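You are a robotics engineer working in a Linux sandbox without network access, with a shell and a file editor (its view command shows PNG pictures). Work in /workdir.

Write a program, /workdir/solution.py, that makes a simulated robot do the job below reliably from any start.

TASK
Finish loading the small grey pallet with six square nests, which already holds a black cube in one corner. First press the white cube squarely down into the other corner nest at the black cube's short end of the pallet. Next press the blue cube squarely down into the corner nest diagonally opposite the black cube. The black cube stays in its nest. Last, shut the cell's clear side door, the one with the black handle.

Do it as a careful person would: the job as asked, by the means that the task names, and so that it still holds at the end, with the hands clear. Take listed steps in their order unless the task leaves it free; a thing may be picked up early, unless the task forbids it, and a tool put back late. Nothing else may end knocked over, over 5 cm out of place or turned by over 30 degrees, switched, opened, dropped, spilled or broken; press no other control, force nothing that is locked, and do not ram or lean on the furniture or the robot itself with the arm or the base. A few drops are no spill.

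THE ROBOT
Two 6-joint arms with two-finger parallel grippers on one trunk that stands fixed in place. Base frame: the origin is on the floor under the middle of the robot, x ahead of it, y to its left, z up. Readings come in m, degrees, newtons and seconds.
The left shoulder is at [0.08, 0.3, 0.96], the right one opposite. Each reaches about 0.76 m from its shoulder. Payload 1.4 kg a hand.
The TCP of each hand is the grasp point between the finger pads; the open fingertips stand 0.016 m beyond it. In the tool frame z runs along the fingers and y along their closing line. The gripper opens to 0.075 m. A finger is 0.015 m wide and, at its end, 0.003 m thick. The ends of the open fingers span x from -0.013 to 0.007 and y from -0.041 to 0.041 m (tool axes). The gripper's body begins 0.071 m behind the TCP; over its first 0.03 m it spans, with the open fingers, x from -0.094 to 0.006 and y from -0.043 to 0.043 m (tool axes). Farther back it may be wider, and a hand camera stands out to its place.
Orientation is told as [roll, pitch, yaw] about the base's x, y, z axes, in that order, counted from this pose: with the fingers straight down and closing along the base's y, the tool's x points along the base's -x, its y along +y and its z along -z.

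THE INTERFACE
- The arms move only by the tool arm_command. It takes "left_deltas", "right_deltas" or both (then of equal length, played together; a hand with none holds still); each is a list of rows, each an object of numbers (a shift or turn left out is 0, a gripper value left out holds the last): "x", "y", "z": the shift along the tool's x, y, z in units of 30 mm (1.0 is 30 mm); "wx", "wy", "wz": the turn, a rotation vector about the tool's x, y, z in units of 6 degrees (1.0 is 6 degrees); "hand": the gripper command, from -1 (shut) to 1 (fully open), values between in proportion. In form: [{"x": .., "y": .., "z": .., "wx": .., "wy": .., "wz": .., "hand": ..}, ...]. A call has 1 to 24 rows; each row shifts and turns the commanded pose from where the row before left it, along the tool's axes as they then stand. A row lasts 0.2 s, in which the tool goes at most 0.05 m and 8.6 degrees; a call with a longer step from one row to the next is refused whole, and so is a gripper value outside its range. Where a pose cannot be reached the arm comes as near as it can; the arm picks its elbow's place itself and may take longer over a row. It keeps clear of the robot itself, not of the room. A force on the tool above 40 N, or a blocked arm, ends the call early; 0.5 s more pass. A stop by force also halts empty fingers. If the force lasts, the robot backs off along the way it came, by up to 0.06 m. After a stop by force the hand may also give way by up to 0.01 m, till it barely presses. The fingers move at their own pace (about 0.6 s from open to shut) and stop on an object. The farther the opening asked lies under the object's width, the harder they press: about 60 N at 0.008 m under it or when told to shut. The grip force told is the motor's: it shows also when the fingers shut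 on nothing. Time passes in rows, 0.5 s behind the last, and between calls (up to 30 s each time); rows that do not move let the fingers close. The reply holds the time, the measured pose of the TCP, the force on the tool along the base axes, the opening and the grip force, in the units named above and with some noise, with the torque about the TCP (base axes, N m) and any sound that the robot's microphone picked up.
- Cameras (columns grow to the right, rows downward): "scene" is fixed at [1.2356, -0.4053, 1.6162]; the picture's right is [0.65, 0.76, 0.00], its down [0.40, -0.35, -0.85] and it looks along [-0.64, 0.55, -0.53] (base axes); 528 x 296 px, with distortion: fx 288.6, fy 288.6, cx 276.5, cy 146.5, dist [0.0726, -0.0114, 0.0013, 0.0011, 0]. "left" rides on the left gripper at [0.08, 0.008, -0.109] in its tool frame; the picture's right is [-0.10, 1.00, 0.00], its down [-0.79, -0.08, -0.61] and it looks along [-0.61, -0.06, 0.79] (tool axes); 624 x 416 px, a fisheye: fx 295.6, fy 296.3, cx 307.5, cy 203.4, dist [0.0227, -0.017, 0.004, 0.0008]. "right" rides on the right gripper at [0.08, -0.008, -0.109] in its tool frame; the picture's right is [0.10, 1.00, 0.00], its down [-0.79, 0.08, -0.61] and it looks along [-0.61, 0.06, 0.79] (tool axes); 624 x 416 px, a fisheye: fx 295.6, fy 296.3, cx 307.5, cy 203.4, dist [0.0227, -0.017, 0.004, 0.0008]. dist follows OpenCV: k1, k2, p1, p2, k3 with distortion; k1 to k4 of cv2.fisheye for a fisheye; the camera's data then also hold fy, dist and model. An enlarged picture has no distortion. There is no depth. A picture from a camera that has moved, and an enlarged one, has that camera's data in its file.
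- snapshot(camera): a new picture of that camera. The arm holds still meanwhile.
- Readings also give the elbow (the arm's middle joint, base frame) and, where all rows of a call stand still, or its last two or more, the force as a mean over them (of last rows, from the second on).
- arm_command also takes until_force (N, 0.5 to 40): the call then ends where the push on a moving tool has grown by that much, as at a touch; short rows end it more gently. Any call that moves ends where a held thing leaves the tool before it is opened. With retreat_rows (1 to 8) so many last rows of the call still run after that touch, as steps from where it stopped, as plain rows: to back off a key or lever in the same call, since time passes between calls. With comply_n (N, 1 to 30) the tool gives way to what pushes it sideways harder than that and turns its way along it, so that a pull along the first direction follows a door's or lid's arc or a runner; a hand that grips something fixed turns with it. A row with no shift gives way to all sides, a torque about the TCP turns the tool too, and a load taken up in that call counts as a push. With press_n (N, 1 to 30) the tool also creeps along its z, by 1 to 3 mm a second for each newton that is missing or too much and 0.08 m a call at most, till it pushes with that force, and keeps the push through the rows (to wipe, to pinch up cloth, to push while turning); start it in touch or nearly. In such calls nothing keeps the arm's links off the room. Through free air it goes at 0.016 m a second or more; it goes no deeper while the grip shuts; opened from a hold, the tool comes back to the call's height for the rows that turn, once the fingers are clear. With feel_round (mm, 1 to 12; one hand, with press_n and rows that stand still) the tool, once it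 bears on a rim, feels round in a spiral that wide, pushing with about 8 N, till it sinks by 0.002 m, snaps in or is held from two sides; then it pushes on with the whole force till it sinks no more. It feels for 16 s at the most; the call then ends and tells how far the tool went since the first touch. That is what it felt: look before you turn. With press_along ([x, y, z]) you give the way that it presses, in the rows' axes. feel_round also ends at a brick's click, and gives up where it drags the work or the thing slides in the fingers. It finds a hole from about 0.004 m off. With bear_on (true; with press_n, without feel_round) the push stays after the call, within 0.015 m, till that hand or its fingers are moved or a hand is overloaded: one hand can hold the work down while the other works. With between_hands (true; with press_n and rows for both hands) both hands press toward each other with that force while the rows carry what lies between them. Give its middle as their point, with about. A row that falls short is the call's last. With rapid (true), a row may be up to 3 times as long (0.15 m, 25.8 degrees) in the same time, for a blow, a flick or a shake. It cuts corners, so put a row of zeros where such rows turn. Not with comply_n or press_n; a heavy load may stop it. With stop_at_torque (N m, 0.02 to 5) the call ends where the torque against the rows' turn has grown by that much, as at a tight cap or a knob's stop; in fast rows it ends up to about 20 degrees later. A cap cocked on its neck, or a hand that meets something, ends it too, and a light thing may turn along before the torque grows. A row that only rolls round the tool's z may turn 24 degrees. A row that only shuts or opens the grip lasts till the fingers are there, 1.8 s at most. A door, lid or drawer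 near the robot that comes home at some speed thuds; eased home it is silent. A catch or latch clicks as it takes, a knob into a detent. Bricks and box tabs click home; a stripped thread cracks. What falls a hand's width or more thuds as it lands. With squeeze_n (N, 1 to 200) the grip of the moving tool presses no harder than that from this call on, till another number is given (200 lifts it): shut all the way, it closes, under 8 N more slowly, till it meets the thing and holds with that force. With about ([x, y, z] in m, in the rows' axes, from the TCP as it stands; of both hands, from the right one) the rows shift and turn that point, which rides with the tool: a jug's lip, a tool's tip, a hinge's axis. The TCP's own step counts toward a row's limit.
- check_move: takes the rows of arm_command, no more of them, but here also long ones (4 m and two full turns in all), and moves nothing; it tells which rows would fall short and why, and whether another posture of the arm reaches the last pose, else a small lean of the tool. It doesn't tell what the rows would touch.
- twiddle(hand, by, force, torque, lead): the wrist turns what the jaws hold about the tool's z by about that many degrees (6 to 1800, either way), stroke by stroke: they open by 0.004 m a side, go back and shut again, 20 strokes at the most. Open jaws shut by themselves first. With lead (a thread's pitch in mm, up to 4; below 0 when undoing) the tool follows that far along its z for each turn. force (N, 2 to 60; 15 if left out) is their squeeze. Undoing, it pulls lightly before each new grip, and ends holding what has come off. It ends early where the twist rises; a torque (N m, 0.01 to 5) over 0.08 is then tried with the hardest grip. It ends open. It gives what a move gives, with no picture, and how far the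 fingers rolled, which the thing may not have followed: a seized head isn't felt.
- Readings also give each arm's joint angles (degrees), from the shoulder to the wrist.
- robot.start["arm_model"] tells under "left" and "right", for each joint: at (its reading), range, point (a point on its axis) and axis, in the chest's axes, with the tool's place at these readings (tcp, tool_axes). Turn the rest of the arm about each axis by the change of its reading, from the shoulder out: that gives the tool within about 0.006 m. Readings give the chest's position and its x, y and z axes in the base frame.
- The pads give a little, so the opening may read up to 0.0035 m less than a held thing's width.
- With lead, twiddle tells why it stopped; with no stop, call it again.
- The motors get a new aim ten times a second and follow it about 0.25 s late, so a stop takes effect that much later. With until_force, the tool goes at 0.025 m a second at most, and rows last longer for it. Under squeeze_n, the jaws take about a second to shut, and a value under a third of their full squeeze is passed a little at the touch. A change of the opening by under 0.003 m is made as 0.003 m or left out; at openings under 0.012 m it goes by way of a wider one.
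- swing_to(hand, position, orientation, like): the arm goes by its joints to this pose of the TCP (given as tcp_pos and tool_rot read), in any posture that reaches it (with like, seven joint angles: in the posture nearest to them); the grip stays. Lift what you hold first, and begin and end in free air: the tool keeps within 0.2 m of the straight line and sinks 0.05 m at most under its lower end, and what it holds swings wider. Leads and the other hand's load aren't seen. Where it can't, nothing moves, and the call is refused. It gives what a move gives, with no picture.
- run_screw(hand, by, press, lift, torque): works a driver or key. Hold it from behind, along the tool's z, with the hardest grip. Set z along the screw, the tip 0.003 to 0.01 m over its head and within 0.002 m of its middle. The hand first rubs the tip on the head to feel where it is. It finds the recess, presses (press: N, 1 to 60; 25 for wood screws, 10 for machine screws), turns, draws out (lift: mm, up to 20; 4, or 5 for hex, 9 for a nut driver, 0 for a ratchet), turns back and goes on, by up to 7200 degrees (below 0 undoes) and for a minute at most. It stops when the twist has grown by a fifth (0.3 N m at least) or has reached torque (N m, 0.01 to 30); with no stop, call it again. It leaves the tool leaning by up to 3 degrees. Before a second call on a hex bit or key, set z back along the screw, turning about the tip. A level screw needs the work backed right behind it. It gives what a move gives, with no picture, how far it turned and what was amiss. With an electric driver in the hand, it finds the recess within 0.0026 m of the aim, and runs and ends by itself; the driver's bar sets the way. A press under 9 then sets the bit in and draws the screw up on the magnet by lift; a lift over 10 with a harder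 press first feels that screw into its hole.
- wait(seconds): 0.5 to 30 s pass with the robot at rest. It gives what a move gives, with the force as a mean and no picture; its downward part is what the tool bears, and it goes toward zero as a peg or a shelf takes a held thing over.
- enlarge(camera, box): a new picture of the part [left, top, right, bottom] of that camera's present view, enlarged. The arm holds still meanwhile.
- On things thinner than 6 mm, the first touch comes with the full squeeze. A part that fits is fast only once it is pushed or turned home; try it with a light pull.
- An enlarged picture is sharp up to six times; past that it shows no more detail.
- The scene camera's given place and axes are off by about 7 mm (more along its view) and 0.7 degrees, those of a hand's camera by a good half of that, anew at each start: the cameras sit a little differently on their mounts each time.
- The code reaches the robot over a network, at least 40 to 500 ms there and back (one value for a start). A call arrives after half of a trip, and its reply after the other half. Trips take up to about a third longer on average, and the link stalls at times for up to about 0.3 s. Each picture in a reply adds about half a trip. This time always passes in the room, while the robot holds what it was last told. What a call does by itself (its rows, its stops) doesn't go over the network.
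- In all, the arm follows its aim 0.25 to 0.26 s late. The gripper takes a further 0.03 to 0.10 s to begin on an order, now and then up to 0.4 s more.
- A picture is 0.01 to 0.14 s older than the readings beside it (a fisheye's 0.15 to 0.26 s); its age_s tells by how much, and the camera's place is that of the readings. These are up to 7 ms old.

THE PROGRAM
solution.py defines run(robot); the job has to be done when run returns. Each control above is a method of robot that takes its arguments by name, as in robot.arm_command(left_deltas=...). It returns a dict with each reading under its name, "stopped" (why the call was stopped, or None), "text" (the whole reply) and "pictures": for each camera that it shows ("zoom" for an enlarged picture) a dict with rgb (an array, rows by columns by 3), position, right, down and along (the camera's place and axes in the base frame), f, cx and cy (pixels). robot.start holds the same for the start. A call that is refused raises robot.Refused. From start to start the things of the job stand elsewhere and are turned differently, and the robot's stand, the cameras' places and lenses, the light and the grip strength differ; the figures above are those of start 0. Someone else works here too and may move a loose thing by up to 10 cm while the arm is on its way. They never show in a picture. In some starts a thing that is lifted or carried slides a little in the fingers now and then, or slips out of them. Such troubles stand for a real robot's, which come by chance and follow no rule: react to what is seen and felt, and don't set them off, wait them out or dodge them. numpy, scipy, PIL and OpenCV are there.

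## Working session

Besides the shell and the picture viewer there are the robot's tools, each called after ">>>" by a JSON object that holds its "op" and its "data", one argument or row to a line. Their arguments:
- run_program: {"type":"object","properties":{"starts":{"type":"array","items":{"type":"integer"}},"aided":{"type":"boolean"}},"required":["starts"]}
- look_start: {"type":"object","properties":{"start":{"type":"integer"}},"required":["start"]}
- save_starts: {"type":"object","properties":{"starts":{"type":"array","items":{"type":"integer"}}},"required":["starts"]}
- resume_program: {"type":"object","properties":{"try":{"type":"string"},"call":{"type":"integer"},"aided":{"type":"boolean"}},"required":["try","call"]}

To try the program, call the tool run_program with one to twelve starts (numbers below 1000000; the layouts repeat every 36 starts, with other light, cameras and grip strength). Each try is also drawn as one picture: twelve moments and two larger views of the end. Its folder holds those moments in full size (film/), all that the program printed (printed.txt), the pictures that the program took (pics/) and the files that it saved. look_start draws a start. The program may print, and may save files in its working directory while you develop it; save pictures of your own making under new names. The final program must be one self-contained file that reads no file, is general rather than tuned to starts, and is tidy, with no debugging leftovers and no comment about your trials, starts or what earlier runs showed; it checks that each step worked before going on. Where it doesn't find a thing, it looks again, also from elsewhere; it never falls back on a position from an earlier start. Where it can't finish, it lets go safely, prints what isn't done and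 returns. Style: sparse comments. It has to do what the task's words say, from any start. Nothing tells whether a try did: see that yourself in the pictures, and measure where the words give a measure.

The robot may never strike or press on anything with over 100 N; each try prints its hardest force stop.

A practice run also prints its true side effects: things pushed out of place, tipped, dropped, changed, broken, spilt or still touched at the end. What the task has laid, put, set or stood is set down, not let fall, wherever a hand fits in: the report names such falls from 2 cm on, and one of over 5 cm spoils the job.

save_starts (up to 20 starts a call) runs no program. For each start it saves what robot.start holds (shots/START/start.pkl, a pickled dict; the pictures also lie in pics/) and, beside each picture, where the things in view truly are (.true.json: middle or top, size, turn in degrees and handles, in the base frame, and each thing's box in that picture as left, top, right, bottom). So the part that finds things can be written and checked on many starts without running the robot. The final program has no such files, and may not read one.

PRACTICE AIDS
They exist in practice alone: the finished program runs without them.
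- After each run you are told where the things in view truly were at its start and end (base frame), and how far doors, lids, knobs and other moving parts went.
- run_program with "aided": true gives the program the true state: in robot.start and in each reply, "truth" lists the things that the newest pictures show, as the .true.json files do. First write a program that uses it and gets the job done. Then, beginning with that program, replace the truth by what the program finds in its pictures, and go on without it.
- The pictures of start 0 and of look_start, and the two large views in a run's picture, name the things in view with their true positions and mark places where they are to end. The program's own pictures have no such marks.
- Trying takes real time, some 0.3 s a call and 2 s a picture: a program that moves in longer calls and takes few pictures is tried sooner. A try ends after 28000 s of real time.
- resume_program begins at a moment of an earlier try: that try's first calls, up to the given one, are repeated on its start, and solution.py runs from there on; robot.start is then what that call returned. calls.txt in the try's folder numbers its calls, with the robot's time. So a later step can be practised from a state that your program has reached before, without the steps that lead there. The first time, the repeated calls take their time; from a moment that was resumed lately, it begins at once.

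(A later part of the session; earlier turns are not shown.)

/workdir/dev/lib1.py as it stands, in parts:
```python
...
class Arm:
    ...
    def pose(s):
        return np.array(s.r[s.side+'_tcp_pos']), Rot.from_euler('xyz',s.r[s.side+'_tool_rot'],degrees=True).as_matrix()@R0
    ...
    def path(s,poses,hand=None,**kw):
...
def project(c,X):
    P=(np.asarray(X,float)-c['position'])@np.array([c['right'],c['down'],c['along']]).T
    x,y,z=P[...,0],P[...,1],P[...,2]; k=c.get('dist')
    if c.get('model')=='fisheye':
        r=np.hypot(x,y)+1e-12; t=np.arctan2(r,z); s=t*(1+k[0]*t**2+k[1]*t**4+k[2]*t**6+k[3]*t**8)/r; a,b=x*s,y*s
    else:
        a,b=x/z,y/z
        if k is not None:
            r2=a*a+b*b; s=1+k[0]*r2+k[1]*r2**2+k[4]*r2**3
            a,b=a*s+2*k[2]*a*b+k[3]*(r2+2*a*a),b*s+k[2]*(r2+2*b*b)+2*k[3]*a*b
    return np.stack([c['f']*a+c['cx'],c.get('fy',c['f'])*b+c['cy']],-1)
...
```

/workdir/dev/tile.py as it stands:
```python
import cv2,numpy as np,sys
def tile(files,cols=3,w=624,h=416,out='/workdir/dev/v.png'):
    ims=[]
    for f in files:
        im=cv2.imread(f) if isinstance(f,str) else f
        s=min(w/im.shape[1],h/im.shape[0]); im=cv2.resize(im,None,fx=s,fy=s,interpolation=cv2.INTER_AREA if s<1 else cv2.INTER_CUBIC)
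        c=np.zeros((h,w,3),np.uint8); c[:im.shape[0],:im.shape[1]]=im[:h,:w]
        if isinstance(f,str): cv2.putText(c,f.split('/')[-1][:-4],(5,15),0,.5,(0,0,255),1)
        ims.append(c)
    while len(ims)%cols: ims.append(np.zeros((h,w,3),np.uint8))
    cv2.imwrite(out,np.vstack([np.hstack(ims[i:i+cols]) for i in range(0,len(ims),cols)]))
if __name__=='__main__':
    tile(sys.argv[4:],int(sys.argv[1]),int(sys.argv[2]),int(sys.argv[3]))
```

View /workdir/dev/v.png

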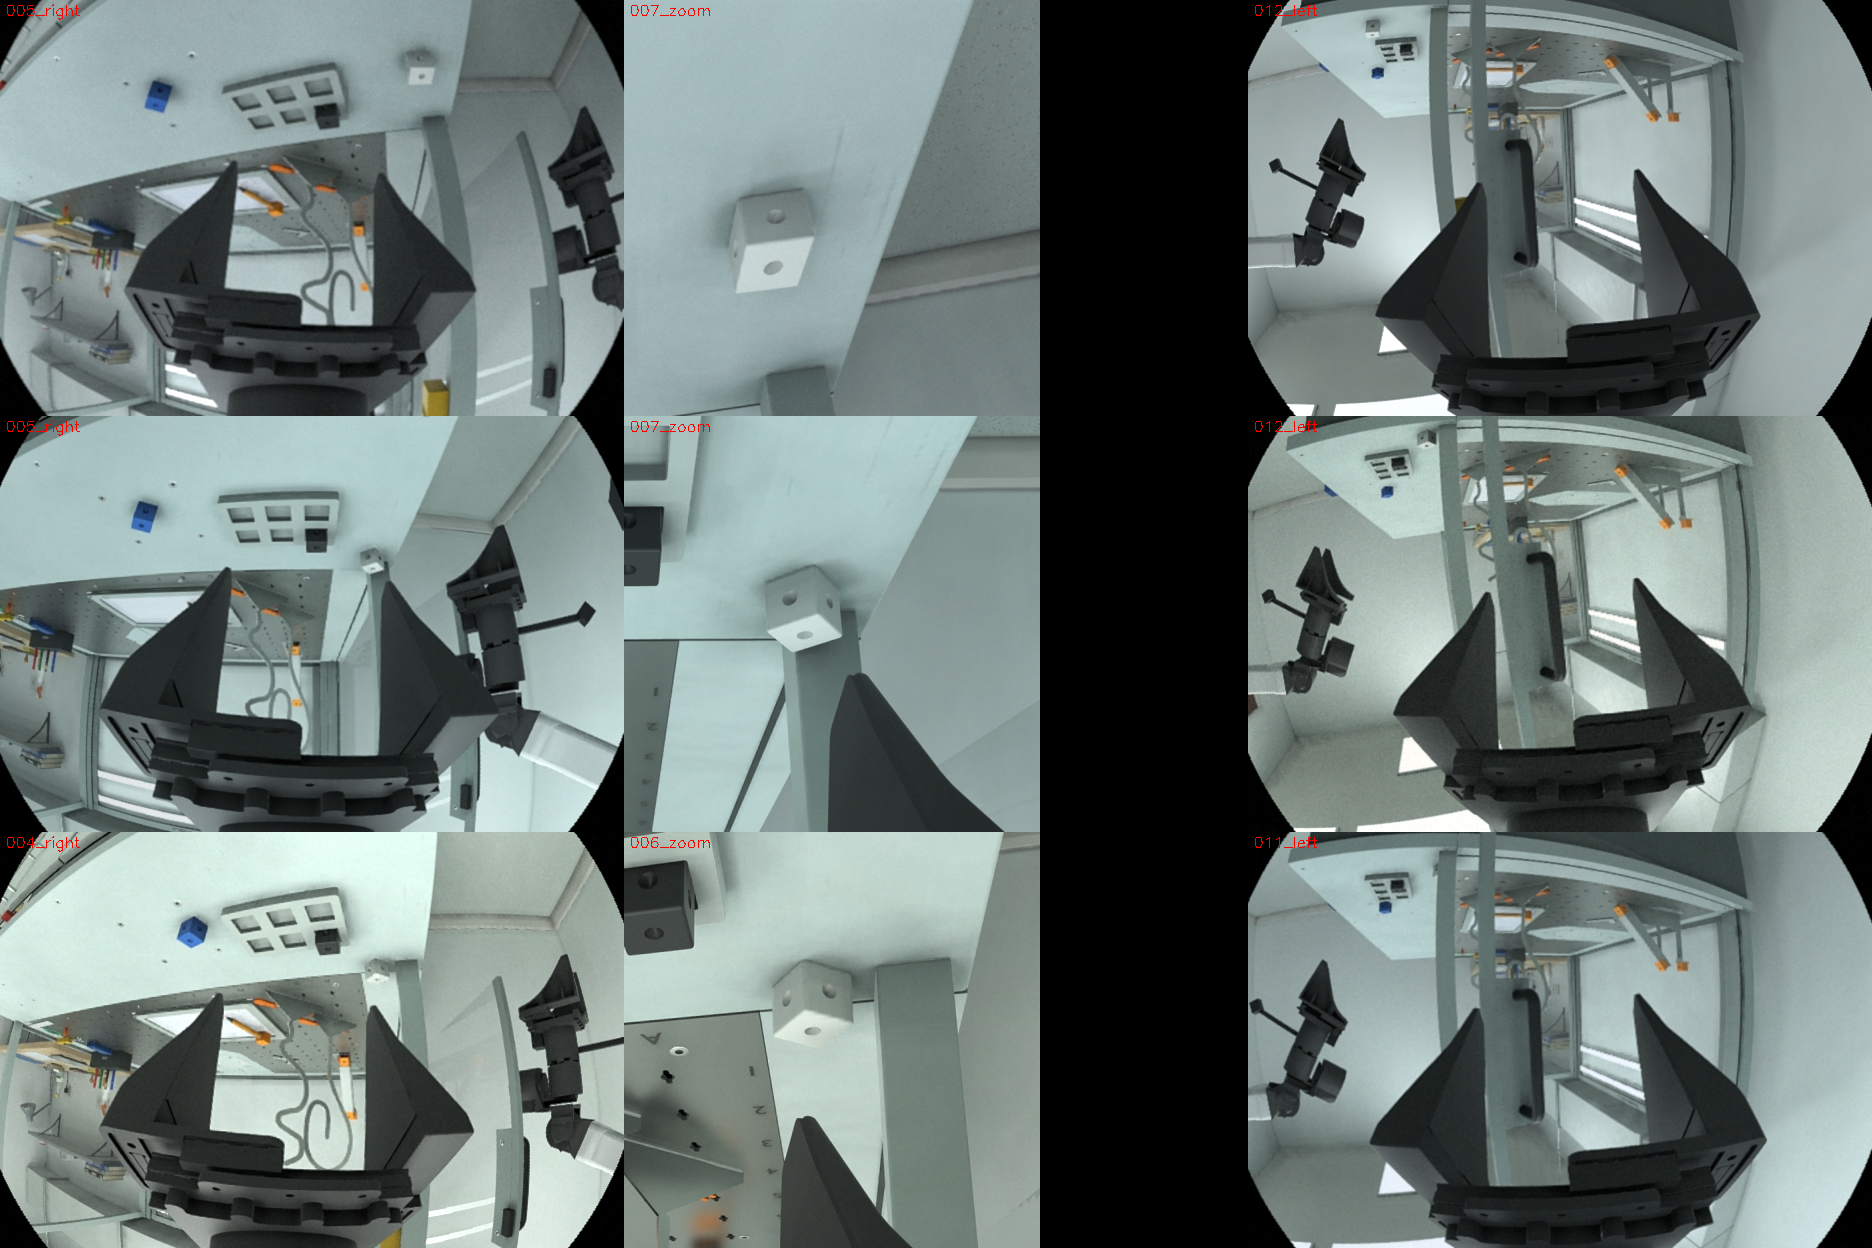

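```bash
cd /workdir; cat > dev/shape.py <<'E'
exec(open('/workdir/dev/lib1.py').read())
import json,sys
sys.path.insert(0,'/workdir/dev'); from tile import tile
def load(path):
    c={k:(np.array(v) if isinstance(v,list) else v) for k,v in json.load(open(path+'.json')).items()}; c['rgb']=cv2.imread(path+'.png'); return c
ims=[]
for n,p,e in (('016',[0.453, -0.3291, 1.1173],[0.1, -35.0, -4.6]),('021',[0.4528, -0.3292, 1.1173],[0.2, -35.0, -4.8]),('026',[0.4499, -0.3304, 1.1173],[34.4, -0.2, -94.7])):
    c=load(f'runs/008_start0/pics/{n}_zoom'); R=Rot.from_euler('xyz',e,degrees=True).as_matrix()@R0; p=np.array(p)+[.005,-.012,0]
    S=3; im=cv2.resize((255*(c['rgb']/255.)**.55).astype(np.uint8),None,fx=S,fy=S,interpolation=cv2.INTER_CUBIC)
    ax=1 if n!='026' else 0
    for a in np.arange(-.12,.121,.04):
        for z in np.arange(-.24,.03,.04):
            X=np.zeros(3); X[ax]=a; X[2]=z
            if ax==1: X[0]=-.03
            u=(project(c,p+R@X)+.5)*S; cv2.circle(im,tuple(u.astype(int)),3,(0,0,255) if abs(a)>1e-6 and abs(z)>1e-6 else (0,255,0),-1)
    ims.append(im[:,400:1200])
tile(ims,3,620,690)
E
python3 dev/shape.py
```

```text
(no output)
```

View /workdir/dev/v.png

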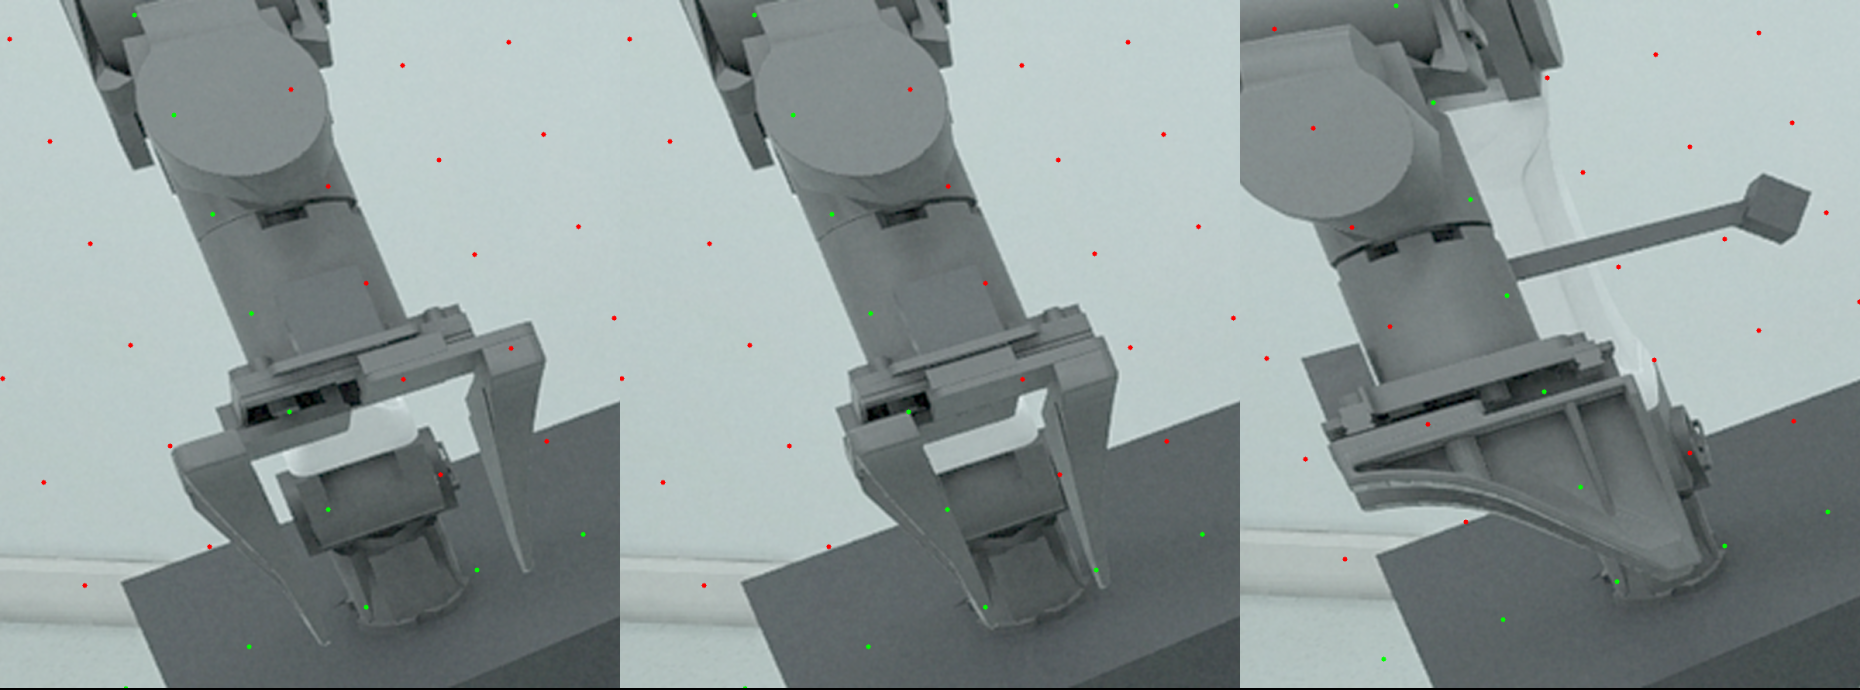

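```bash
mkdir -p /workdir/src; cd /workdir; cat > src/a_geometry.py <<'E'
"""Load the white and the blue cube into the pallet, then shut the guard door.

The things are found by fitting their edges to the pictures. Each picture of the pallet also tells
where the hand truly is, so all fine moves are made relative to what the hand's camera sees.
"""
import itertools

import cv2
import numpy as np
from scipy.ndimage import gaussian_filter1d
from scipy.spatial.transform import Rotation

EX, EY, EZ = np.eye(3)
TABLE = 0.88
CUBE, BEVEL, BORE = 0.025, 0.001, 0.004
PALLET = np.array([0.130, 0.088, 0.012])
NEST, NEST_PITCH, NEST_FLOOR = 0.027, 0.042, 0.005
OPEN = 0.075


def unit(v):
    v = np.asarray(v, float)
    return v / (np.linalg.norm(v, axis=-1, keepdims=True) + 1e-12)


def turn(rotvec):
    return Rotation.from_rotvec(rotvec).as_matrix()


def rot(axis, degrees):
    return turn(axis * np.radians(degrees))


def rotvec(R):
    return Rotation.from_matrix(R).as_rotvec()


def wrap(angle, period=360):
    return (angle + period / 2) % period - period / 2


def heading(v):
    return np.degrees(np.arctan2(v[1], v[0]))


class Pose:
    def __init__(self, p=(0, 0, 0), R=None):
        self.p = np.array(p, float)
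        self.R = np.eye(3) if R is None else R

    def __matmul__(self, other):
        return Pose(self(other.p), self.R @ other.R)

    def __call__(self, points):
        return np.asarray(points) @ self.R.T + self.p

    def inverse(self):
        return Pose(-self.R.T @ self.p, self.R.T)

    def shifted(self, by):
        return Pose(self.p + by, self.R)

    def turned(self, R, about):
        return Pose(about + R @ (self.p - about), R @ self.R)

    def apart(self, other):
        """Distance in m and angle in degrees."""
        return np.linalg.norm(self.p - other.p), np.degrees(np.linalg.norm(rotvec(self.R.T @ other.R)))

    @property
    def yaw(self):
        return heading(self.R[:, 0])


def flat(p, yaw):
    return Pose(p, rot(EZ, yaw))


def hand_axes(azimuth, lean, roll=0):
    """Fingers leaning away from the vertical toward the azimuth, closing level."""
    return rot(EZ, azimuth) @ rot(EY, -lean) @ np.diag([-1.0, 1.0, -1.0]) @ rot(EZ, roll)


class Box:
    def __init__(self, frame, low, high):
        low, high = np.array(low, float), np.array(high, float)
        self.to_local = (frame @ Pose((low + high) / 2)).inverse()
        self.half = (high - low) / 2

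    def distance(self, points):
        d = np.abs(self.to_local(points)) - self.half
        return np.linalg.norm(np.maximum(d, 0), axis=-1) + np.minimum(d.max(axis=-1), 0)

    def hides(self, eye, points, grow=0.0):
        start = self.to_local(eye)
        way = self.to_local(points) - start + 1e-12
        a, b = (-self.half - grow - start) / way, (self.half + grow - start) / way
        enter, leave = np.minimum(a, b).max(axis=-1), np.maximum(a, b).min(axis=-1)
        return (enter < leave) & (enter < 1) & (leave > 0)
E
cat > src/b_vision.py <<'E'


# ---------------------------------------------------------------- pictures and edge fitting

class View:
    """A picture and the pose of its camera."""

    def __init__(self, picture):
        self.data = picture
        axes = np.array([picture['right'], picture['down'], picture['along']], float).T
        self.pose = Pose(picture['position'], Rotation.from_matrix(axes).as_matrix())
        self.rgb = picture['rgb'].astype(np.float32)
        self.grey = self.rgb.mean(axis=2)
        self.level = float(np.percentile(self.grey, 80)) + 1
        self.grey /= self.level
        grain = self.grey - cv2.GaussianBlur(self.grey, (0, 0), 1.5)
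        self.faint = 0.003 + 0.6 * float(np.median(np.abs(grain)))
        self.hidden = np.zeros(self.grey.shape, np.uint8)
        self.pivot = self.pose.p
        self.fields = {}

    def project(self, points):
        c = self.data
        x, y, z = np.moveaxis((np.asarray(points) - self.pose.p) @ self.pose.R, -1, 0)
        k = c.get('dist')
        if c.get('model') == 'fisheye':
            r = np.hypot(x, y) + 1e-12
            t = np.arctan2(r, z)
            t2 = t * t
            s = t * (1 + t2 * (k[0] + t2 * (k[1] + t2 * (k[2] + t2 * k[3])))) / r
            a, b = x * s, y * s
        else:
            z = np.maximum(z, 1e-4)
            a, b = x / z, y / z
            if k is not None:
                r2 = np.minimum(a * a + b * b, 2.5)
                s = 1 + r2 * (k[0] + r2 * (k[1] + r2 * k[4]))
                a, b = (a * s + 2 * k[2] * a * b + k[3] * (r2 + 2 * a * a),
                        b * s + 2 * k[3] * a * b + k[2] * (r2 + 2 * b * b))
        return np.stack([c['f'] * a + c['cx'], c.get('fy', c['f']) * b + c['cy']], axis=-1)

    def jacobian(self, points):
        uv = self.project(points)
        return np.stack([(self.project(points + 1e-5 * e) - uv) / 1e-5 for e in np.eye(3)], axis=-1)

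    def scale(self, point):
        """Pixels per metre at this point."""
        return np.linalg.svd(self.jacobian(np.asarray(point)))[1].mean()

    def shows(self, uv, border=3):
        h, w = self.grey.shape
        inside = (uv[..., 0] > border) & (uv[..., 0] < w - 1 - border)
        inside &= (uv[..., 1] > border) & (uv[..., 1] < h - 1 - border)
        return inside & (nearest(self.hidden, uv) == 0)

    def field(self, blur):
        if blur not in self.fields:
            self.fields[blur] = edge_field(self.grey, self.faint, blur)
        return self.fields[blur]

    def colour(self, points):
        uv = self.project(points)
        uv = uv[self.shows(uv, 1)]
        return np.median(nearest(self.rgb, uv), axis=0) if len(uv) else None


def nearest(image, uv):
    h, w = image.shape[:2]
    return image[np.clip(uv[..., 1] + 0.5, 0, h - 1).astype(int), np.clip(uv[..., 0] + 0.5, 0, w - 1).astype(int)]


def sample(image, uv):
    grid = np.clip(uv, -1e4, 1e4).reshape(len(uv), -1, 2).astype(np.float32)
    values = cv2.remap(image, grid, None, cv2.INTER_LINEAR, borderMode=cv2.BORDER_REPLICATE)
    return values.reshape(uv.shape[:-1] + image.shape[2:])


def edge_field(grey, faint, blur):
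    """Edge directions, with sign (channels 0, 1) and without (2, 3), all but freed of contrast."""
    smooth = cv2.GaussianBlur(grey, (0, 0), max(0.8, 0.7 * blur))
    gx, gy = cv2.Sobel(smooth, cv2.CV_32F, 1, 0) / 8, cv2.Sobel(smooth, cv2.CV_32F, 0, 1) / 8
    size = np.hypot(gx, gy) + 1e-9
    weight = size ** 2 / (size ** 2 + (2.5 * faint / max(1.0, 0.7 * blur)) ** 2)
    c, s = gx / size, gy / size
    field = np.dstack([c, s, c * c - s * s, 2 * c * s]) * weight[..., None]
    return cv2.GaussianBlur(field.astype(np.float32), (0, 0), 0.7 * blur)


class Edges:
    """Points on edges, their directions and, where it is known, the way to the brighter side."""

    def __init__(self):
        self.point, self.along, self.bright = np.zeros((3, 0, 3))

    def add(self, point, along, bright=(0, 0, 0)):
        self.point = np.vstack([self.point, point])
        self.along = np.vstack([self.along, np.broadcast_to(along, point.shape)])
        self.bright = np.vstack([self.bright, np.broadcast_to(bright, point.shape)])

    def line(self, a, b, count, bright=(0, 0, 0)):
        a, b = np.asarray(a, float), np.asarray(b, float)
        self.add(a + (np.arange(count)[:, None] + 0.5) / count * (b - a), unit(b - a), bright)

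    def placed(self, pose, keep=slice(None)):
        out = Edges()
        out.add(pose(self.point[keep]), self.along[keep] @ pose.R.T, self.bright[keep] @ pose.R.T)
        return out

    def in_picture(self, view):
        """Pixels, normals (toward the brighter side) and whether that side is known."""
        J = view.jacobian(self.point)
        tangent = unit(np.einsum('nij,nj->ni', J, self.along))
        normal = tangent[:, ::-1] * [1, -1]
        side = np.einsum('ni,nij,nj->n', normal, J, self.bright)
        return view.project(self.point), normal * np.where(side < 0, -1, 1)[:, None], side != 0


def seen_edges(view, thing, others=()):
    edges = thing.edges(thing.pose.inverse()(view.pose.p)).placed(thing.pose)
    keep = view.shows(view.project(edges.point))
    for other in others:
        if other is not thing:
            for box in other.screens():
                keep &= ~box.hides(view.pose.p, edges.point, other.halo)
    return edges.placed(Pose(), keep)


def agreement(view, uv, normal, signed, blur):
    """How well edges at uv[..., point, :] match the picture, from -1 to 1."""
    f = nearest(view.field(blur), uv)
    c, s = normal[..., 0], normal[..., 1]
    match = np.where(signed, f[..., 0] * c + f[..., 1] * s, f[..., 2] * (c * c - s * s) + f[..., 3] * 2 * c * s)
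    return (match * view.shows(uv, 1)).mean(axis=-1)


def find_edges(view, uv, normal, signed, reach, length):
    """Offset along each normal of the likeliest edge, and its strength."""
    steps = np.arange(-np.ceil(reach) - 4, np.ceil(reach) + 4.1, 0.5)
    tangent = normal[:, ::-1] * [1, -1]
    grid = (uv[:, None, None] + steps[:, None, None] * normal[:, None, None]
            + np.linspace(-length, length, 7)[:, None] * tangent[:, None, None])
    slope = 2 * gaussian_filter1d(sample(view.grey, grid).mean(axis=2), 2.0, axis=1, order=1)
    slope = np.where(signed[:, None], slope, np.abs(slope))
    peak = (slope >= np.roll(slope, 1, 1)) & (slope > np.roll(slope, -1, 1)) & (np.abs(steps) <= reach)
    peak &= slope > view.faint
    merit = np.where(peak, np.sqrt(np.abs(slope)) * np.exp(-(steps / reach) ** 2), 0)
    rows, i = np.arange(len(uv)), np.clip(merit.argmax(axis=1), 1, len(steps) - 2)
    before, top, after = slope[rows, i - 1], slope[rows, i], slope[rows, i + 1]
    fine = 0.25 * (before - after) / np.minimum(before - 2 * top + after, -1e-9)
    return steps[i] + np.clip(fine, -0.25, 0.25), np.where(merit.max(axis=1) > 0, top, 0)


class Freedom:
    """Lets the pose of a thing or a view shift (m) and turn (degrees) by about so much in a fit."""

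    def __init__(self, owner, shift, spin, about=None, axes=None):
        self.owner, self.start = owner, owner.pose
        self.sigma = np.concatenate([np.broadcast_to(shift, 3), np.radians(np.broadcast_to(spin, 3))])
        self.about = owner.pose.p if about is None else about
        self.axes = np.eye(3) if axes is None else axes
        self.x = np.zeros(6)

    def step(self, dx):
        self.x += dx
        d = self.x * self.sigma
        self.owner.pose = self.start.turned(turn(self.axes @ d[3:]), self.about).shifted(self.axes @ d[:3])

    def effect(self, points, pull):
        centre = self.about + self.axes @ (self.x * self.sigma)[:3]
        return np.hstack([pull @ self.axes, np.cross(points - centre, pull) @ self.axes]) * self.sigma


def solve(view, things, freedoms, local, target, normal, weight, noise):
    """Moves the free poses so that the things' edge points fall on their targets."""
    index = np.concatenate([np.full(len(p), i) for i, p in enumerate(local)])
    for _ in range(4):
        points = np.vstack([t.pose(p) for t, p in zip(things, local)])
        miss = np.einsum('ni,ni->n', target - view.project(points), normal)
        pull = np.einsum('ni,nij->nj', normal, view.jacobian(points))
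        A = np.hstack([f.effect(points, pull) * (-1 if f.owner is view else (index == things.index(f.owner))[:, None])
                       for f in freedoms])
        w = weight / (1 + (miss / noise) ** 2) ** 2 / (2 * noise) ** 2
        x = np.concatenate([f.x for f in freedoms])
        dx = np.linalg.solve(A.T @ (A * w[:, None]) + np.eye(len(x)), A.T @ (w * miss) - x)
        for i, f in enumerate(freedoms):
            f.step(dx[6 * i:6 * i + 6])


def fit(view, things, freedoms, reach, others=()):
    """Fits the free poses to the picture; returns for each thing the share of its edges that were found."""
    others = list(things) + list(others)
    scale = view.scale(things[0].pose.p)
    length, close = np.clip(0.0012 * scale, 1.5, 6), np.clip(0.0003 * scale, 0.8, 2.0)
    reaches = np.geomspace(max(reach, 2 * close), 2 * close, 4)
    for reach in list(reaches) + [None]:
        edges = [seen_edges(view, t, others) for t in things]
        if sum(len(e.point) for e in edges) < 12:
            return [0.0] * len(things)
        uv, normal, signed = (np.concatenate(a) for a in zip(*(e.in_picture(view) for e in edges)))
        offset, strength = find_edges(view, uv, normal, signed, reach or 2 * close, length)
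        if reach:
            local = [t.pose.inverse()(e.point) for t, e in zip(things, edges)]
            solve(view, things, freedoms, local, uv + offset[:, None] * normal, normal,
                  strength / (strength + 3 * view.faint), 0.45 * reach)
    found = np.split((strength > 0) & (np.abs(offset) < close), np.cumsum([len(e.point) for e in edges])[:-1])
    return [f.sum() / max(len(f), t.enough) for f, t in zip(found, things)]
E
cat > src/c_things.py <<'E'


# ---------------------------------------------------------------- the things

class Cube:
    enough, halo = 30, 0.001

    def __init__(self, name, pose=None):
        self.name, self.pose = name, pose

    def boxes(self):
        return [Box(self.pose, [-CUBE / 2] * 3, [CUBE / 2] * 3)]

    screens = boxes

    def edges(self, eye):
        out, dark = Edges(), self.name != 'white'
        faces = [s * e for e in np.eye(3) for s in (1, -1)]
        facing = [unit(eye - n * CUBE / 2) @ n for n in faces]
        for (n, fn), (m, fm) in itertools.combinations(zip(faces, facing), 2):
            if n @ m != 0 or max(fn, fm) < 0.05:
                continue
            way, middle = np.cross(n, m), (n + m) * (CUBE / 2 - BEVEL)
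            if min(fn, fm) > 0.12:
                outward, rise = unit(n + m), (self.pose.R @ (n - m))[2]
                bright = (n - m) * np.sign(rise) * (abs(rise) > 0.6)
                if abs(rise) <= 0.6:
                    continue
            else:
                if min(fn, fm) > 0:
                    continue
                outward = unit(np.cross(way, eye - middle))
                outward *= np.sign(outward @ (n + m))
                bright = outward * dark
            middle = middle + BEVEL * outward
            out.line(middle - 0.0105 * way, middle + 0.0105 * way, 7, bright)
        angle = np.linspace(0, 2 * np.pi, 10, endpoint=False)[:, None]
        for n, fn in zip(faces, facing):
            if fn > 0.3:
                a = np.roll(n, 1)
                radial = np.cos(angle) * a + np.sin(angle) * np.cross(n, a)
                out.add(n * CUBE / 2 + BORE * radial, np.cross(n, radial), radial)
        return out


class Pallet:
    enough, halo = 80, -0.0005
    nests = [np.array([a * NEST_PITCH, b * NEST_PITCH, 0]) for a in (-1, 0, 1) for b in (-0.5, 0.5)]

    def __init__(self, pose=None):
        self.pose = pose

    def boxes(self):
        return [Box(self.pose, PALLET * [-0.5, -0.5, 0], PALLET * [0.5, 0.5, 1])]

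    screens = boxes

    @classmethod
    def rims(cls, count):
        out = Edges()
        for nest, n in itertools.product(cls.nests, (EX, -EX, EY, -EY)):
            middle, way = nest + n * NEST / 2 + PALLET * EZ, np.cross(EZ, n) * 0.011
            out.line(middle - way, middle + way, count, n)
        return out

    def edges(self, eye):
        out = self.rims(5)
        for n in (EX, -EX, EY, -EY):
            way = np.cross(EZ, n) * (PALLET / 2 - 0.006)
            foot, count = n * PALLET / 2, int(np.linalg.norm(way) / 0.0035)
            facing = unit(eye - foot) @ n
            if abs(facing - 0.06) > 0.06:
                out.line(foot + PALLET * EZ - way, foot + PALLET * EZ + way, count, -n * (facing > 0))
            if facing > 0.12:
                out.line(foot - way, foot + way, count // 2, n)
        return out

    def seat(self, corner):
        """The pose of a cube that is home in a corner nest, given by its two signs."""
        return self.pose @ Pose([corner[0] * NEST_PITCH, corner[1] * NEST_PITCH / 2, NEST_FLOOR + CUBE / 2])
E
cat > dev/common.py <<'E'
import sys,json,glob,pickle,time,os
sys.path.insert(0,'/workdir/dev')
from tile import tile
for _f in sorted(glob.glob('/workdir/src/[a-w]_*.py')): exec(compile(open(_f).read(),_f,'exec'))
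np.set_printoptions(precision=4,suppress=True,linewidth=200)
def loadpic(path):
    path=path[:-4] if path.endswith('.png') else path
    c={k:(np.array(v) if isinstance(v,list) else v) for k,v in json.load(open(path+'.json')).items()}; c['rgb']=cv2.imread(path+'.png')[:,:,::-1].copy(); return c
def layout(s):
    s%=36; th={}
    for c in ('scene','right','left'):
        for t in json.load(open(f'/workdir/shots/{s}/pics/000_{c}.true.json'))['things']:
            th.setdefault((t['name'],tuple(t.get('centre',t.get('top')))),t)
    T=list(th.values())
    door=[t for t in T if 'door' in t['name']][0]; pal=[t for t in T if t['name']=='cube pallet'][0]
    cubes=sorted([t for t in T if t['name']=='cube' and t['centre'][2]<.894],key=lambda t:-t['centre'][1])
    L=dict(pal=flat(pal['centre'][:2]+[.88],pal['yaw']),white=flat(cubes[0]['centre'][:2]+[.8925],cubes[0]['yaw']),blue=flat(cubes[1]['centre'][:2]+[.8925],cubes[1]['yaw']),cell=flat(door['pivot'],-45))
    return L
def draw(view,things,S=1,others=(),crop=None):
    im=np.clip(view.rgb[:,:,::-1]*(200/view.level),0,255).astype(np.uint8)
    im[view.hidden>0]=im[view.hidden>0]*.7+np.array([60,0,60])
    im=cv2.resize(im,None,fx=S,fy=S,interpolation=cv2.INTER_CUBIC); allp=[]
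    for t in things:
        e=seen_edges(view,t,list(things)+list(others))
        if not len(e.point): continue
        uv,n,sg=e.in_picture(view); sc=view.scale(things[0].pose.p); close=np.clip(0.0003*sc,.8,2)
        off,st=find_edges(view,uv,n,sg,2*close,np.clip(.0012*sc,1.5,6)); allp.append(uv)
        for u,o,s in zip(uv,off,st):
            cv2.circle(im,tuple(np.round(((u+.5)*S-.5)*16).astype(int)),20,(0,200,0) if s>0 and abs(o)<close else (0,0,255),-1,cv2.LINE_AA,4)
    if crop is not None and allp:
        a=np.vstack(allp); lo=np.maximum((a.min(0)-crop)*S,0).astype(int); hi=((a.max(0)+crop)*S).astype(int); im=im[lo[1]:hi[1],lo[0]:hi[0]]
    return im
E
cat > dev/t1.py <<'E'
exec(open('/workdir/dev/common.py').read())
def snap_to(view,things,freedom,span,blur,spins=(0,),scales=(1,)):
    edges=[seen_edges(view,t,things) for t in things]
    uv,normal,signed=(np.concatenate(a) for a in zip(*(e.in_picture(view) for e in edges)))
    g=np.arange(-span,span+1,1.2*blur); sh=np.stack(np.meshgrid(g,g),-1).reshape(-1,1,2); c=uv.mean(0); best=(-1,)
    for sp in spins:
        M=rot(EZ,sp)[:2,:2]
        for sc in scales:
            base=c+sc*(uv-c)@M.T; s=agreement(view,(base+sh)[:,::2],(normal@M.T)[::2],signed[::2],blur); i=s.argmax()
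            if s[i]>best[0]: best=(s[i],base+sh[i],normal@M.T)
    local=[t.pose.inverse()(e.point) for t,e in zip(things,edges)]
    for noise in (200,4): solve(view,things,[freedom],local,best[1],best[2],np.ones(len(uv))*(noise/2)**2/4,noise)
    return best[0]
ims=[]
for s in (0,18,2,16,25,28):
    L=layout(s); fs=[f for f in sorted(glob.glob(f'runs/008_start{s}/pics/*.png')) if '000_' not in f]
    for f in fs[:3]+fs[4:5]:
        v=View(loadpic(f)); P=Pallet(L['pal']); K=Cube('black',P.seat((-1,1))); read=v.pose
        hand=f!=fs[0]; tcp=v.pose([0,-.002,.135]) if hand else v.pose.p
        F=Freedom(v,.008,4 if hand else 1,tcp); t0=time.time()
        sc=v.scale(P.pose.p); a=snap_to(v,[P,K],F,.04*sc,max(1,round(.0015*sc)),(-5,-2.5,0,2.5,5))
        q=fit(v,[P,K],[F],.004*sc); d=F.x*F.sigma
        print(s,f[-13:],'%.2f'%a,np.round(q,2),'dp',(d[:3]*1e3).round(1),'dR',np.degrees(d[3:]).round(2),'faint %.4f t %.1f'%(v.faint,time.time()-t0))
        if s in (18,16,25): ims.append(draw(v,[P,K],3 if 'zoom' not in f else 2,crop=15))
tile(ims,4,470,330)
E
python3 dev/t1.py
```

```text
0 /001_zoom.png 0.67 [0.95 0.75] dp [10.2 -6.1  6.2] dR [-0.55 -0.09  0.08] faint 0.0064 t 0.1
0 004_right.png 0.81 [0.95 0.87] dp [-2.1  2.1  2.5] dR [-1.03 -2.21  3.25] faint 0.0061 t 0.1
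0 /005_zoom.png 0.72 [0.9  0.62] dp [-1.3  1.3  2.2] dR [-1.15 -2.13  3.24] faint 0.0052 t 0.2
0 /012_left.png 0.64 [0.66 0.49] dp [-0.  -0.6  2.9] dR [ 0.69 -2.05  0.32] faint 0.0091 t 0.1
18 /001_zoom.png 0.65 [0.94 0.65] dp [-2.3  2.1 -1.7] dR [ 0.21 -0.17 -0.17] faint 0.0150 t 0.2
18 005_right.png 0.72 [0.91 0.74] dp [-8.1 -6.3  5.7] dR [ 3.02  1.03 -1.52] faint 0.0083 t 0.2
18 /006_zoom.png 0.68 [0.92 0.47] dp [-7.5 -7.8  6.2] dR [ 3.01  1.33 -1.33] faint 0.0066 t 0.1
18 /012_left.png 0.72 [0.76 0.72] dp [-1.6 -2.   4. ] dR [-1.5  -0.67  0.57] faint 0.0053 t 0.1
2 /001_zoom.png 0.74 [0.97 0.77] dp [ 8.1  2.4 -8.5] dR [-0.41 -0.15  0.1 ] faint 0.0065 t 0.2
2 004_right.png 0.79 [0.98 0.77] dp [ 0.7  0.7 -4.8] dR [ 4.77  2.34 -3.15] faint 0.0063 t 0.2
2 /005_zoom.png 0.74 [0.95 0.54] dp [ 1.3  0.3 -5.7] dR [ 4.74  2.26 -3.18] faint 0.0056 t 0.2
2 /011_left.png 0.69 [0.68 0.62] dp [-0.9 -0.7  3. ] dR [ 0.48 -0.42 -1.88] faint 0.0058 t 0.1
16 /001_zoom.png 0.68 [0.96 0.79] dp [0.4 0.1 2. ] dR [ 0.32  0.09 -0.1 ] faint 0.0064 t 0.1
16 005_right.png 0.80 [0.92 0.9 ] dp [1.2 3.2 2.5] dR [ 3.14  1.22 -0.71] faint 0.0061 t 0.1
16 /006_zoom.png 0.73 [0.92 0.55] dp [2.  2.7 2.8] dR [ 2.98  1.45 -0.69] faint 0.0051 t 0.2
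16 /012_left.png 0.71 [0.75 0.68] dp [-3.2 -1.3  2.6] dR [ 0.09 -1.51 -1.4 ] faint 0.0085 t 0.1
25 /001_zoom.png 0.78 [0.97 0.75] dp [ 1.1  0.8 -1.9] dR [-0.15  0.47  0.28] faint 0.0052 t 0.1
25 004_right.png 0.77 [0.93 0.72] dp [ 1.5 -3.4 -4.7] dR [ 0.25  3.48 -3.79] faint 0.0068 t 0.1
25 /005_zoom.png 0.69 [0.9  0.53] dp [ 1.7 -4.3 -4. ] dR [ 0.22  3.46 -3.75] faint 0.0056 t 0.1
25 /012_left.png 0.61 [0.75 0.63] dp [-1.3 -1.4  3.1] dR [-0.34 -1.33  0.85] faint 0.0062 t 0.1
28 /001_zoom.png 0.84 [0.97 0.87] dp [ 0.7 -3.3  4.4] dR [-0.11  0.78  0.14] faint 0.0062 t 0.2
28 004_right.png 0.78 [0.95 0.87] dp [-6.7  3.   8.7] dR [ 2.32 -1.77 -2.53] faint 0.0068 t 0.1
28 /005_zoom.png 0.75 [0.88 0.62] dp [-6.4  5.4  9.5] dR [ 2.14 -1.66 -2.25] faint 0.0058 t 0.1
28 /011_left.png 0.68 [0.74 0.7 ] dp [ 0.4 -4.   1.5] dR [-1.06  1.81 -0.51] faint 0.0071 t 0.1
```

View /workdir/dev/v.png

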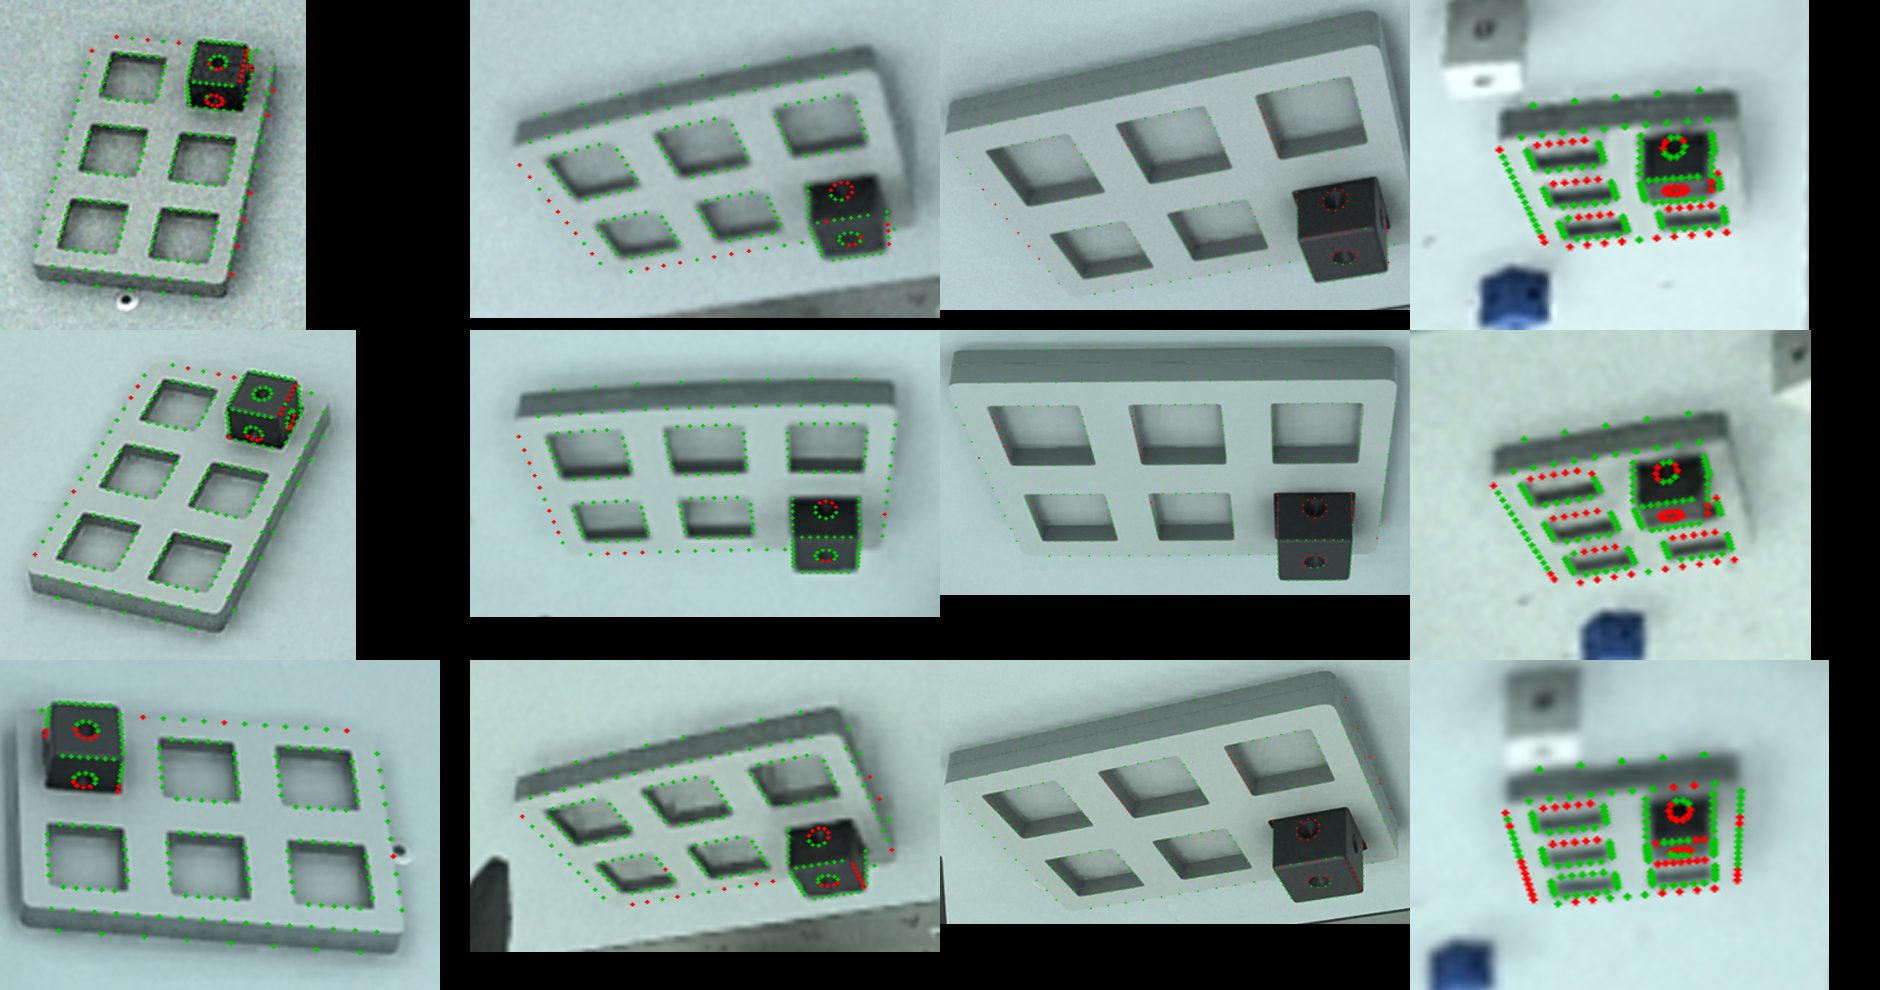

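```bash
cd /workdir; python3 - <<'E'
import re
s=open('dev/t1.py').read()
open('dev/snapto.py','w').write(s[s.index('def snap_to'):s.index('ims=[]')])
E
cat > dev/t2.py <<'E'
exec(open('/workdir/dev/common.py').read()); exec(open('/workdir/dev/snapto.py').read())
import collections
views=[]
for s,f in [(s,[f for f in sorted(glob.glob(f'runs/008_start{s}/pics/*.png')) if '000_' not in f][2]) for s in (0,18,2,16,25,28)]+[(0,'runs/007_start0/pics/009_zoom'),(0,'runs/007_start0/pics/004_zoom')]:
    L=layout(s); v=View(loadpic(f)); P=Pallet(L['pal']); K=Cube('black',P.seat((-1,1))); tcp=v.pose([0,-.002,.135])
    F=Freedom(v,.008,4,tcp); sc=v.scale(P.pose.p); a=snap_to(v,[P,K],F,.03*sc,max(1,round(.0015*sc)),(-5,-2.5,0,2.5,5)); fit(v,[P,K],[F],.004*sc); views.append((v,P,K,L))
def resid(show=False):
    G=collections.defaultdict(list); tot=[]
    for v,P,K,L in views:
        q=fit(v,[P],[Freedom(v,.008,4,P.pose.p)],5,[K])
        e=seen_edges(v,P,[K]); uv,n,sg=e.in_picture(v); o,st=find_edges(v,uv,n,sg,5,5); loc=P.pose.inverse()(e.point); al=e.along@P.pose.R
        J=np.einsum('ni,nij->nj',n,v.jacobian(e.point)); eye=P.pose.inverse()(v.pose.p)
        for i in range(len(o)):
            if st[i]<=0: continue
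            ax=1 if abs(al[i,0])>.9 else 0
            outer=abs(abs(loc[i,ax])-PALLET[ax]/2)<1e-4
            if outer: sgn=np.sign(loc[i,ax]); key=('outer',ax,'top' if loc[i,2]>.005 else 'bot','facing' if (eye-loc[i])[ax]*sgn>0 else 'away')
            else:
                c=min(Pallet.nests,key=lambda c:np.linalg.norm(c[:2]-loc[i,:2])); sgn=np.sign(loc[i,ax]-c[ax]); key=('rim',ax,'wall' if (eye-loc[i])[ax]*sgn<0 else 'drop')
            G[key].append(o[i]/(J[i]@P.pose.R[:,ax]*sgn)*1e3); tot.append(o[i])
    if show:
        for k in sorted(G): print(k,len(G[k]),'outward mm %.3f +- %.3f'%(np.median(G[k]),1.48*np.median(np.abs(G[k]-np.median(G[k])))))
    return np.mean(np.minimum(np.array(tot)**2,1))**.5
if __name__=='__main__':
  print(resid(True))
  for NEST in (.0272,.0274,.0276): print(NEST,resid())
  NEST=.0274; print(resid(True))
E
python3 dev/t2.py; python3 -c "
import cv2,sys; sys.path.insert(0,'dev'); from tile import tile
a=cv2.imread('runs/005_start0/pics/025_right.png')[50:180,105:235]; b=cv2.imread('runs/008_start18/pics/007_zoom.png')[260:460,130:330]; c=cv2.imread('runs/007_start0/pics/009_zoom.png')[300:470,454:624]
tile([a,b,(255*(c/255.)**.5).astype('uint8')],3,450,450)"
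```

```text
('outer', 0, 'bot', 'facing') 6 outward mm -0.000 +- 0.037
('outer', 0, 'top', 'away') 82 outward mm -0.111 +- 0.107
('outer', 0, 'top', 'facing') 20 outward mm -0.006 +- 0.018
('outer', 1, 'bot', 'facing') 61 outward mm -0.105 +- 0.060
('outer', 1, 'top', 'away') 94 outward mm -0.059 +- 0.115
('outer', 1, 'top', 'facing') 123 outward mm -0.013 +- 0.014
('rim', 0, 'drop') 185 outward mm 0.227 +- 0.113
('rim', 0, 'wall') 215 outward mm 0.163 +- 0.115
('rim', 1, 'drop') 195 outward mm 0.206 +- 0.075
('rim', 1, 'wall') 198 outward mm 0.097 +- 0.071
0.4257769254288055
0.0272 0.27246241473342564
0.0274 0.1804528681302886
0.0276 0.24883927058286842
('outer', 0, 'bot', 'facing') 6 outward mm 0.036 +- 0.014
('outer', 0, 'top', 'away') 82 outward mm -0.013 +- 0.112
('outer', 0, 'top', 'facing') 20 outward mm -0.026 +- 0.026
('outer', 1, 'bot', 'facing') 61 outward mm -0.053 +- 0.049
('outer', 1, 'top', 'away') 94 outward mm 0.041 +- 0.125
('outer', 1, 'top', 'facing') 123 outward mm 0.010 +- 0.023
('rim', 0, 'drop') 210 outward mm 0.026 +- 0.049
('rim', 0, 'wall') 219 outward mm 0.017 +- 0.046
('rim', 1, 'drop') 235 outward mm -0.019 +- 0.058
('rim', 1, 'wall') 198 outward mm -0.043 +- 0.039
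0.18033567218988775
```

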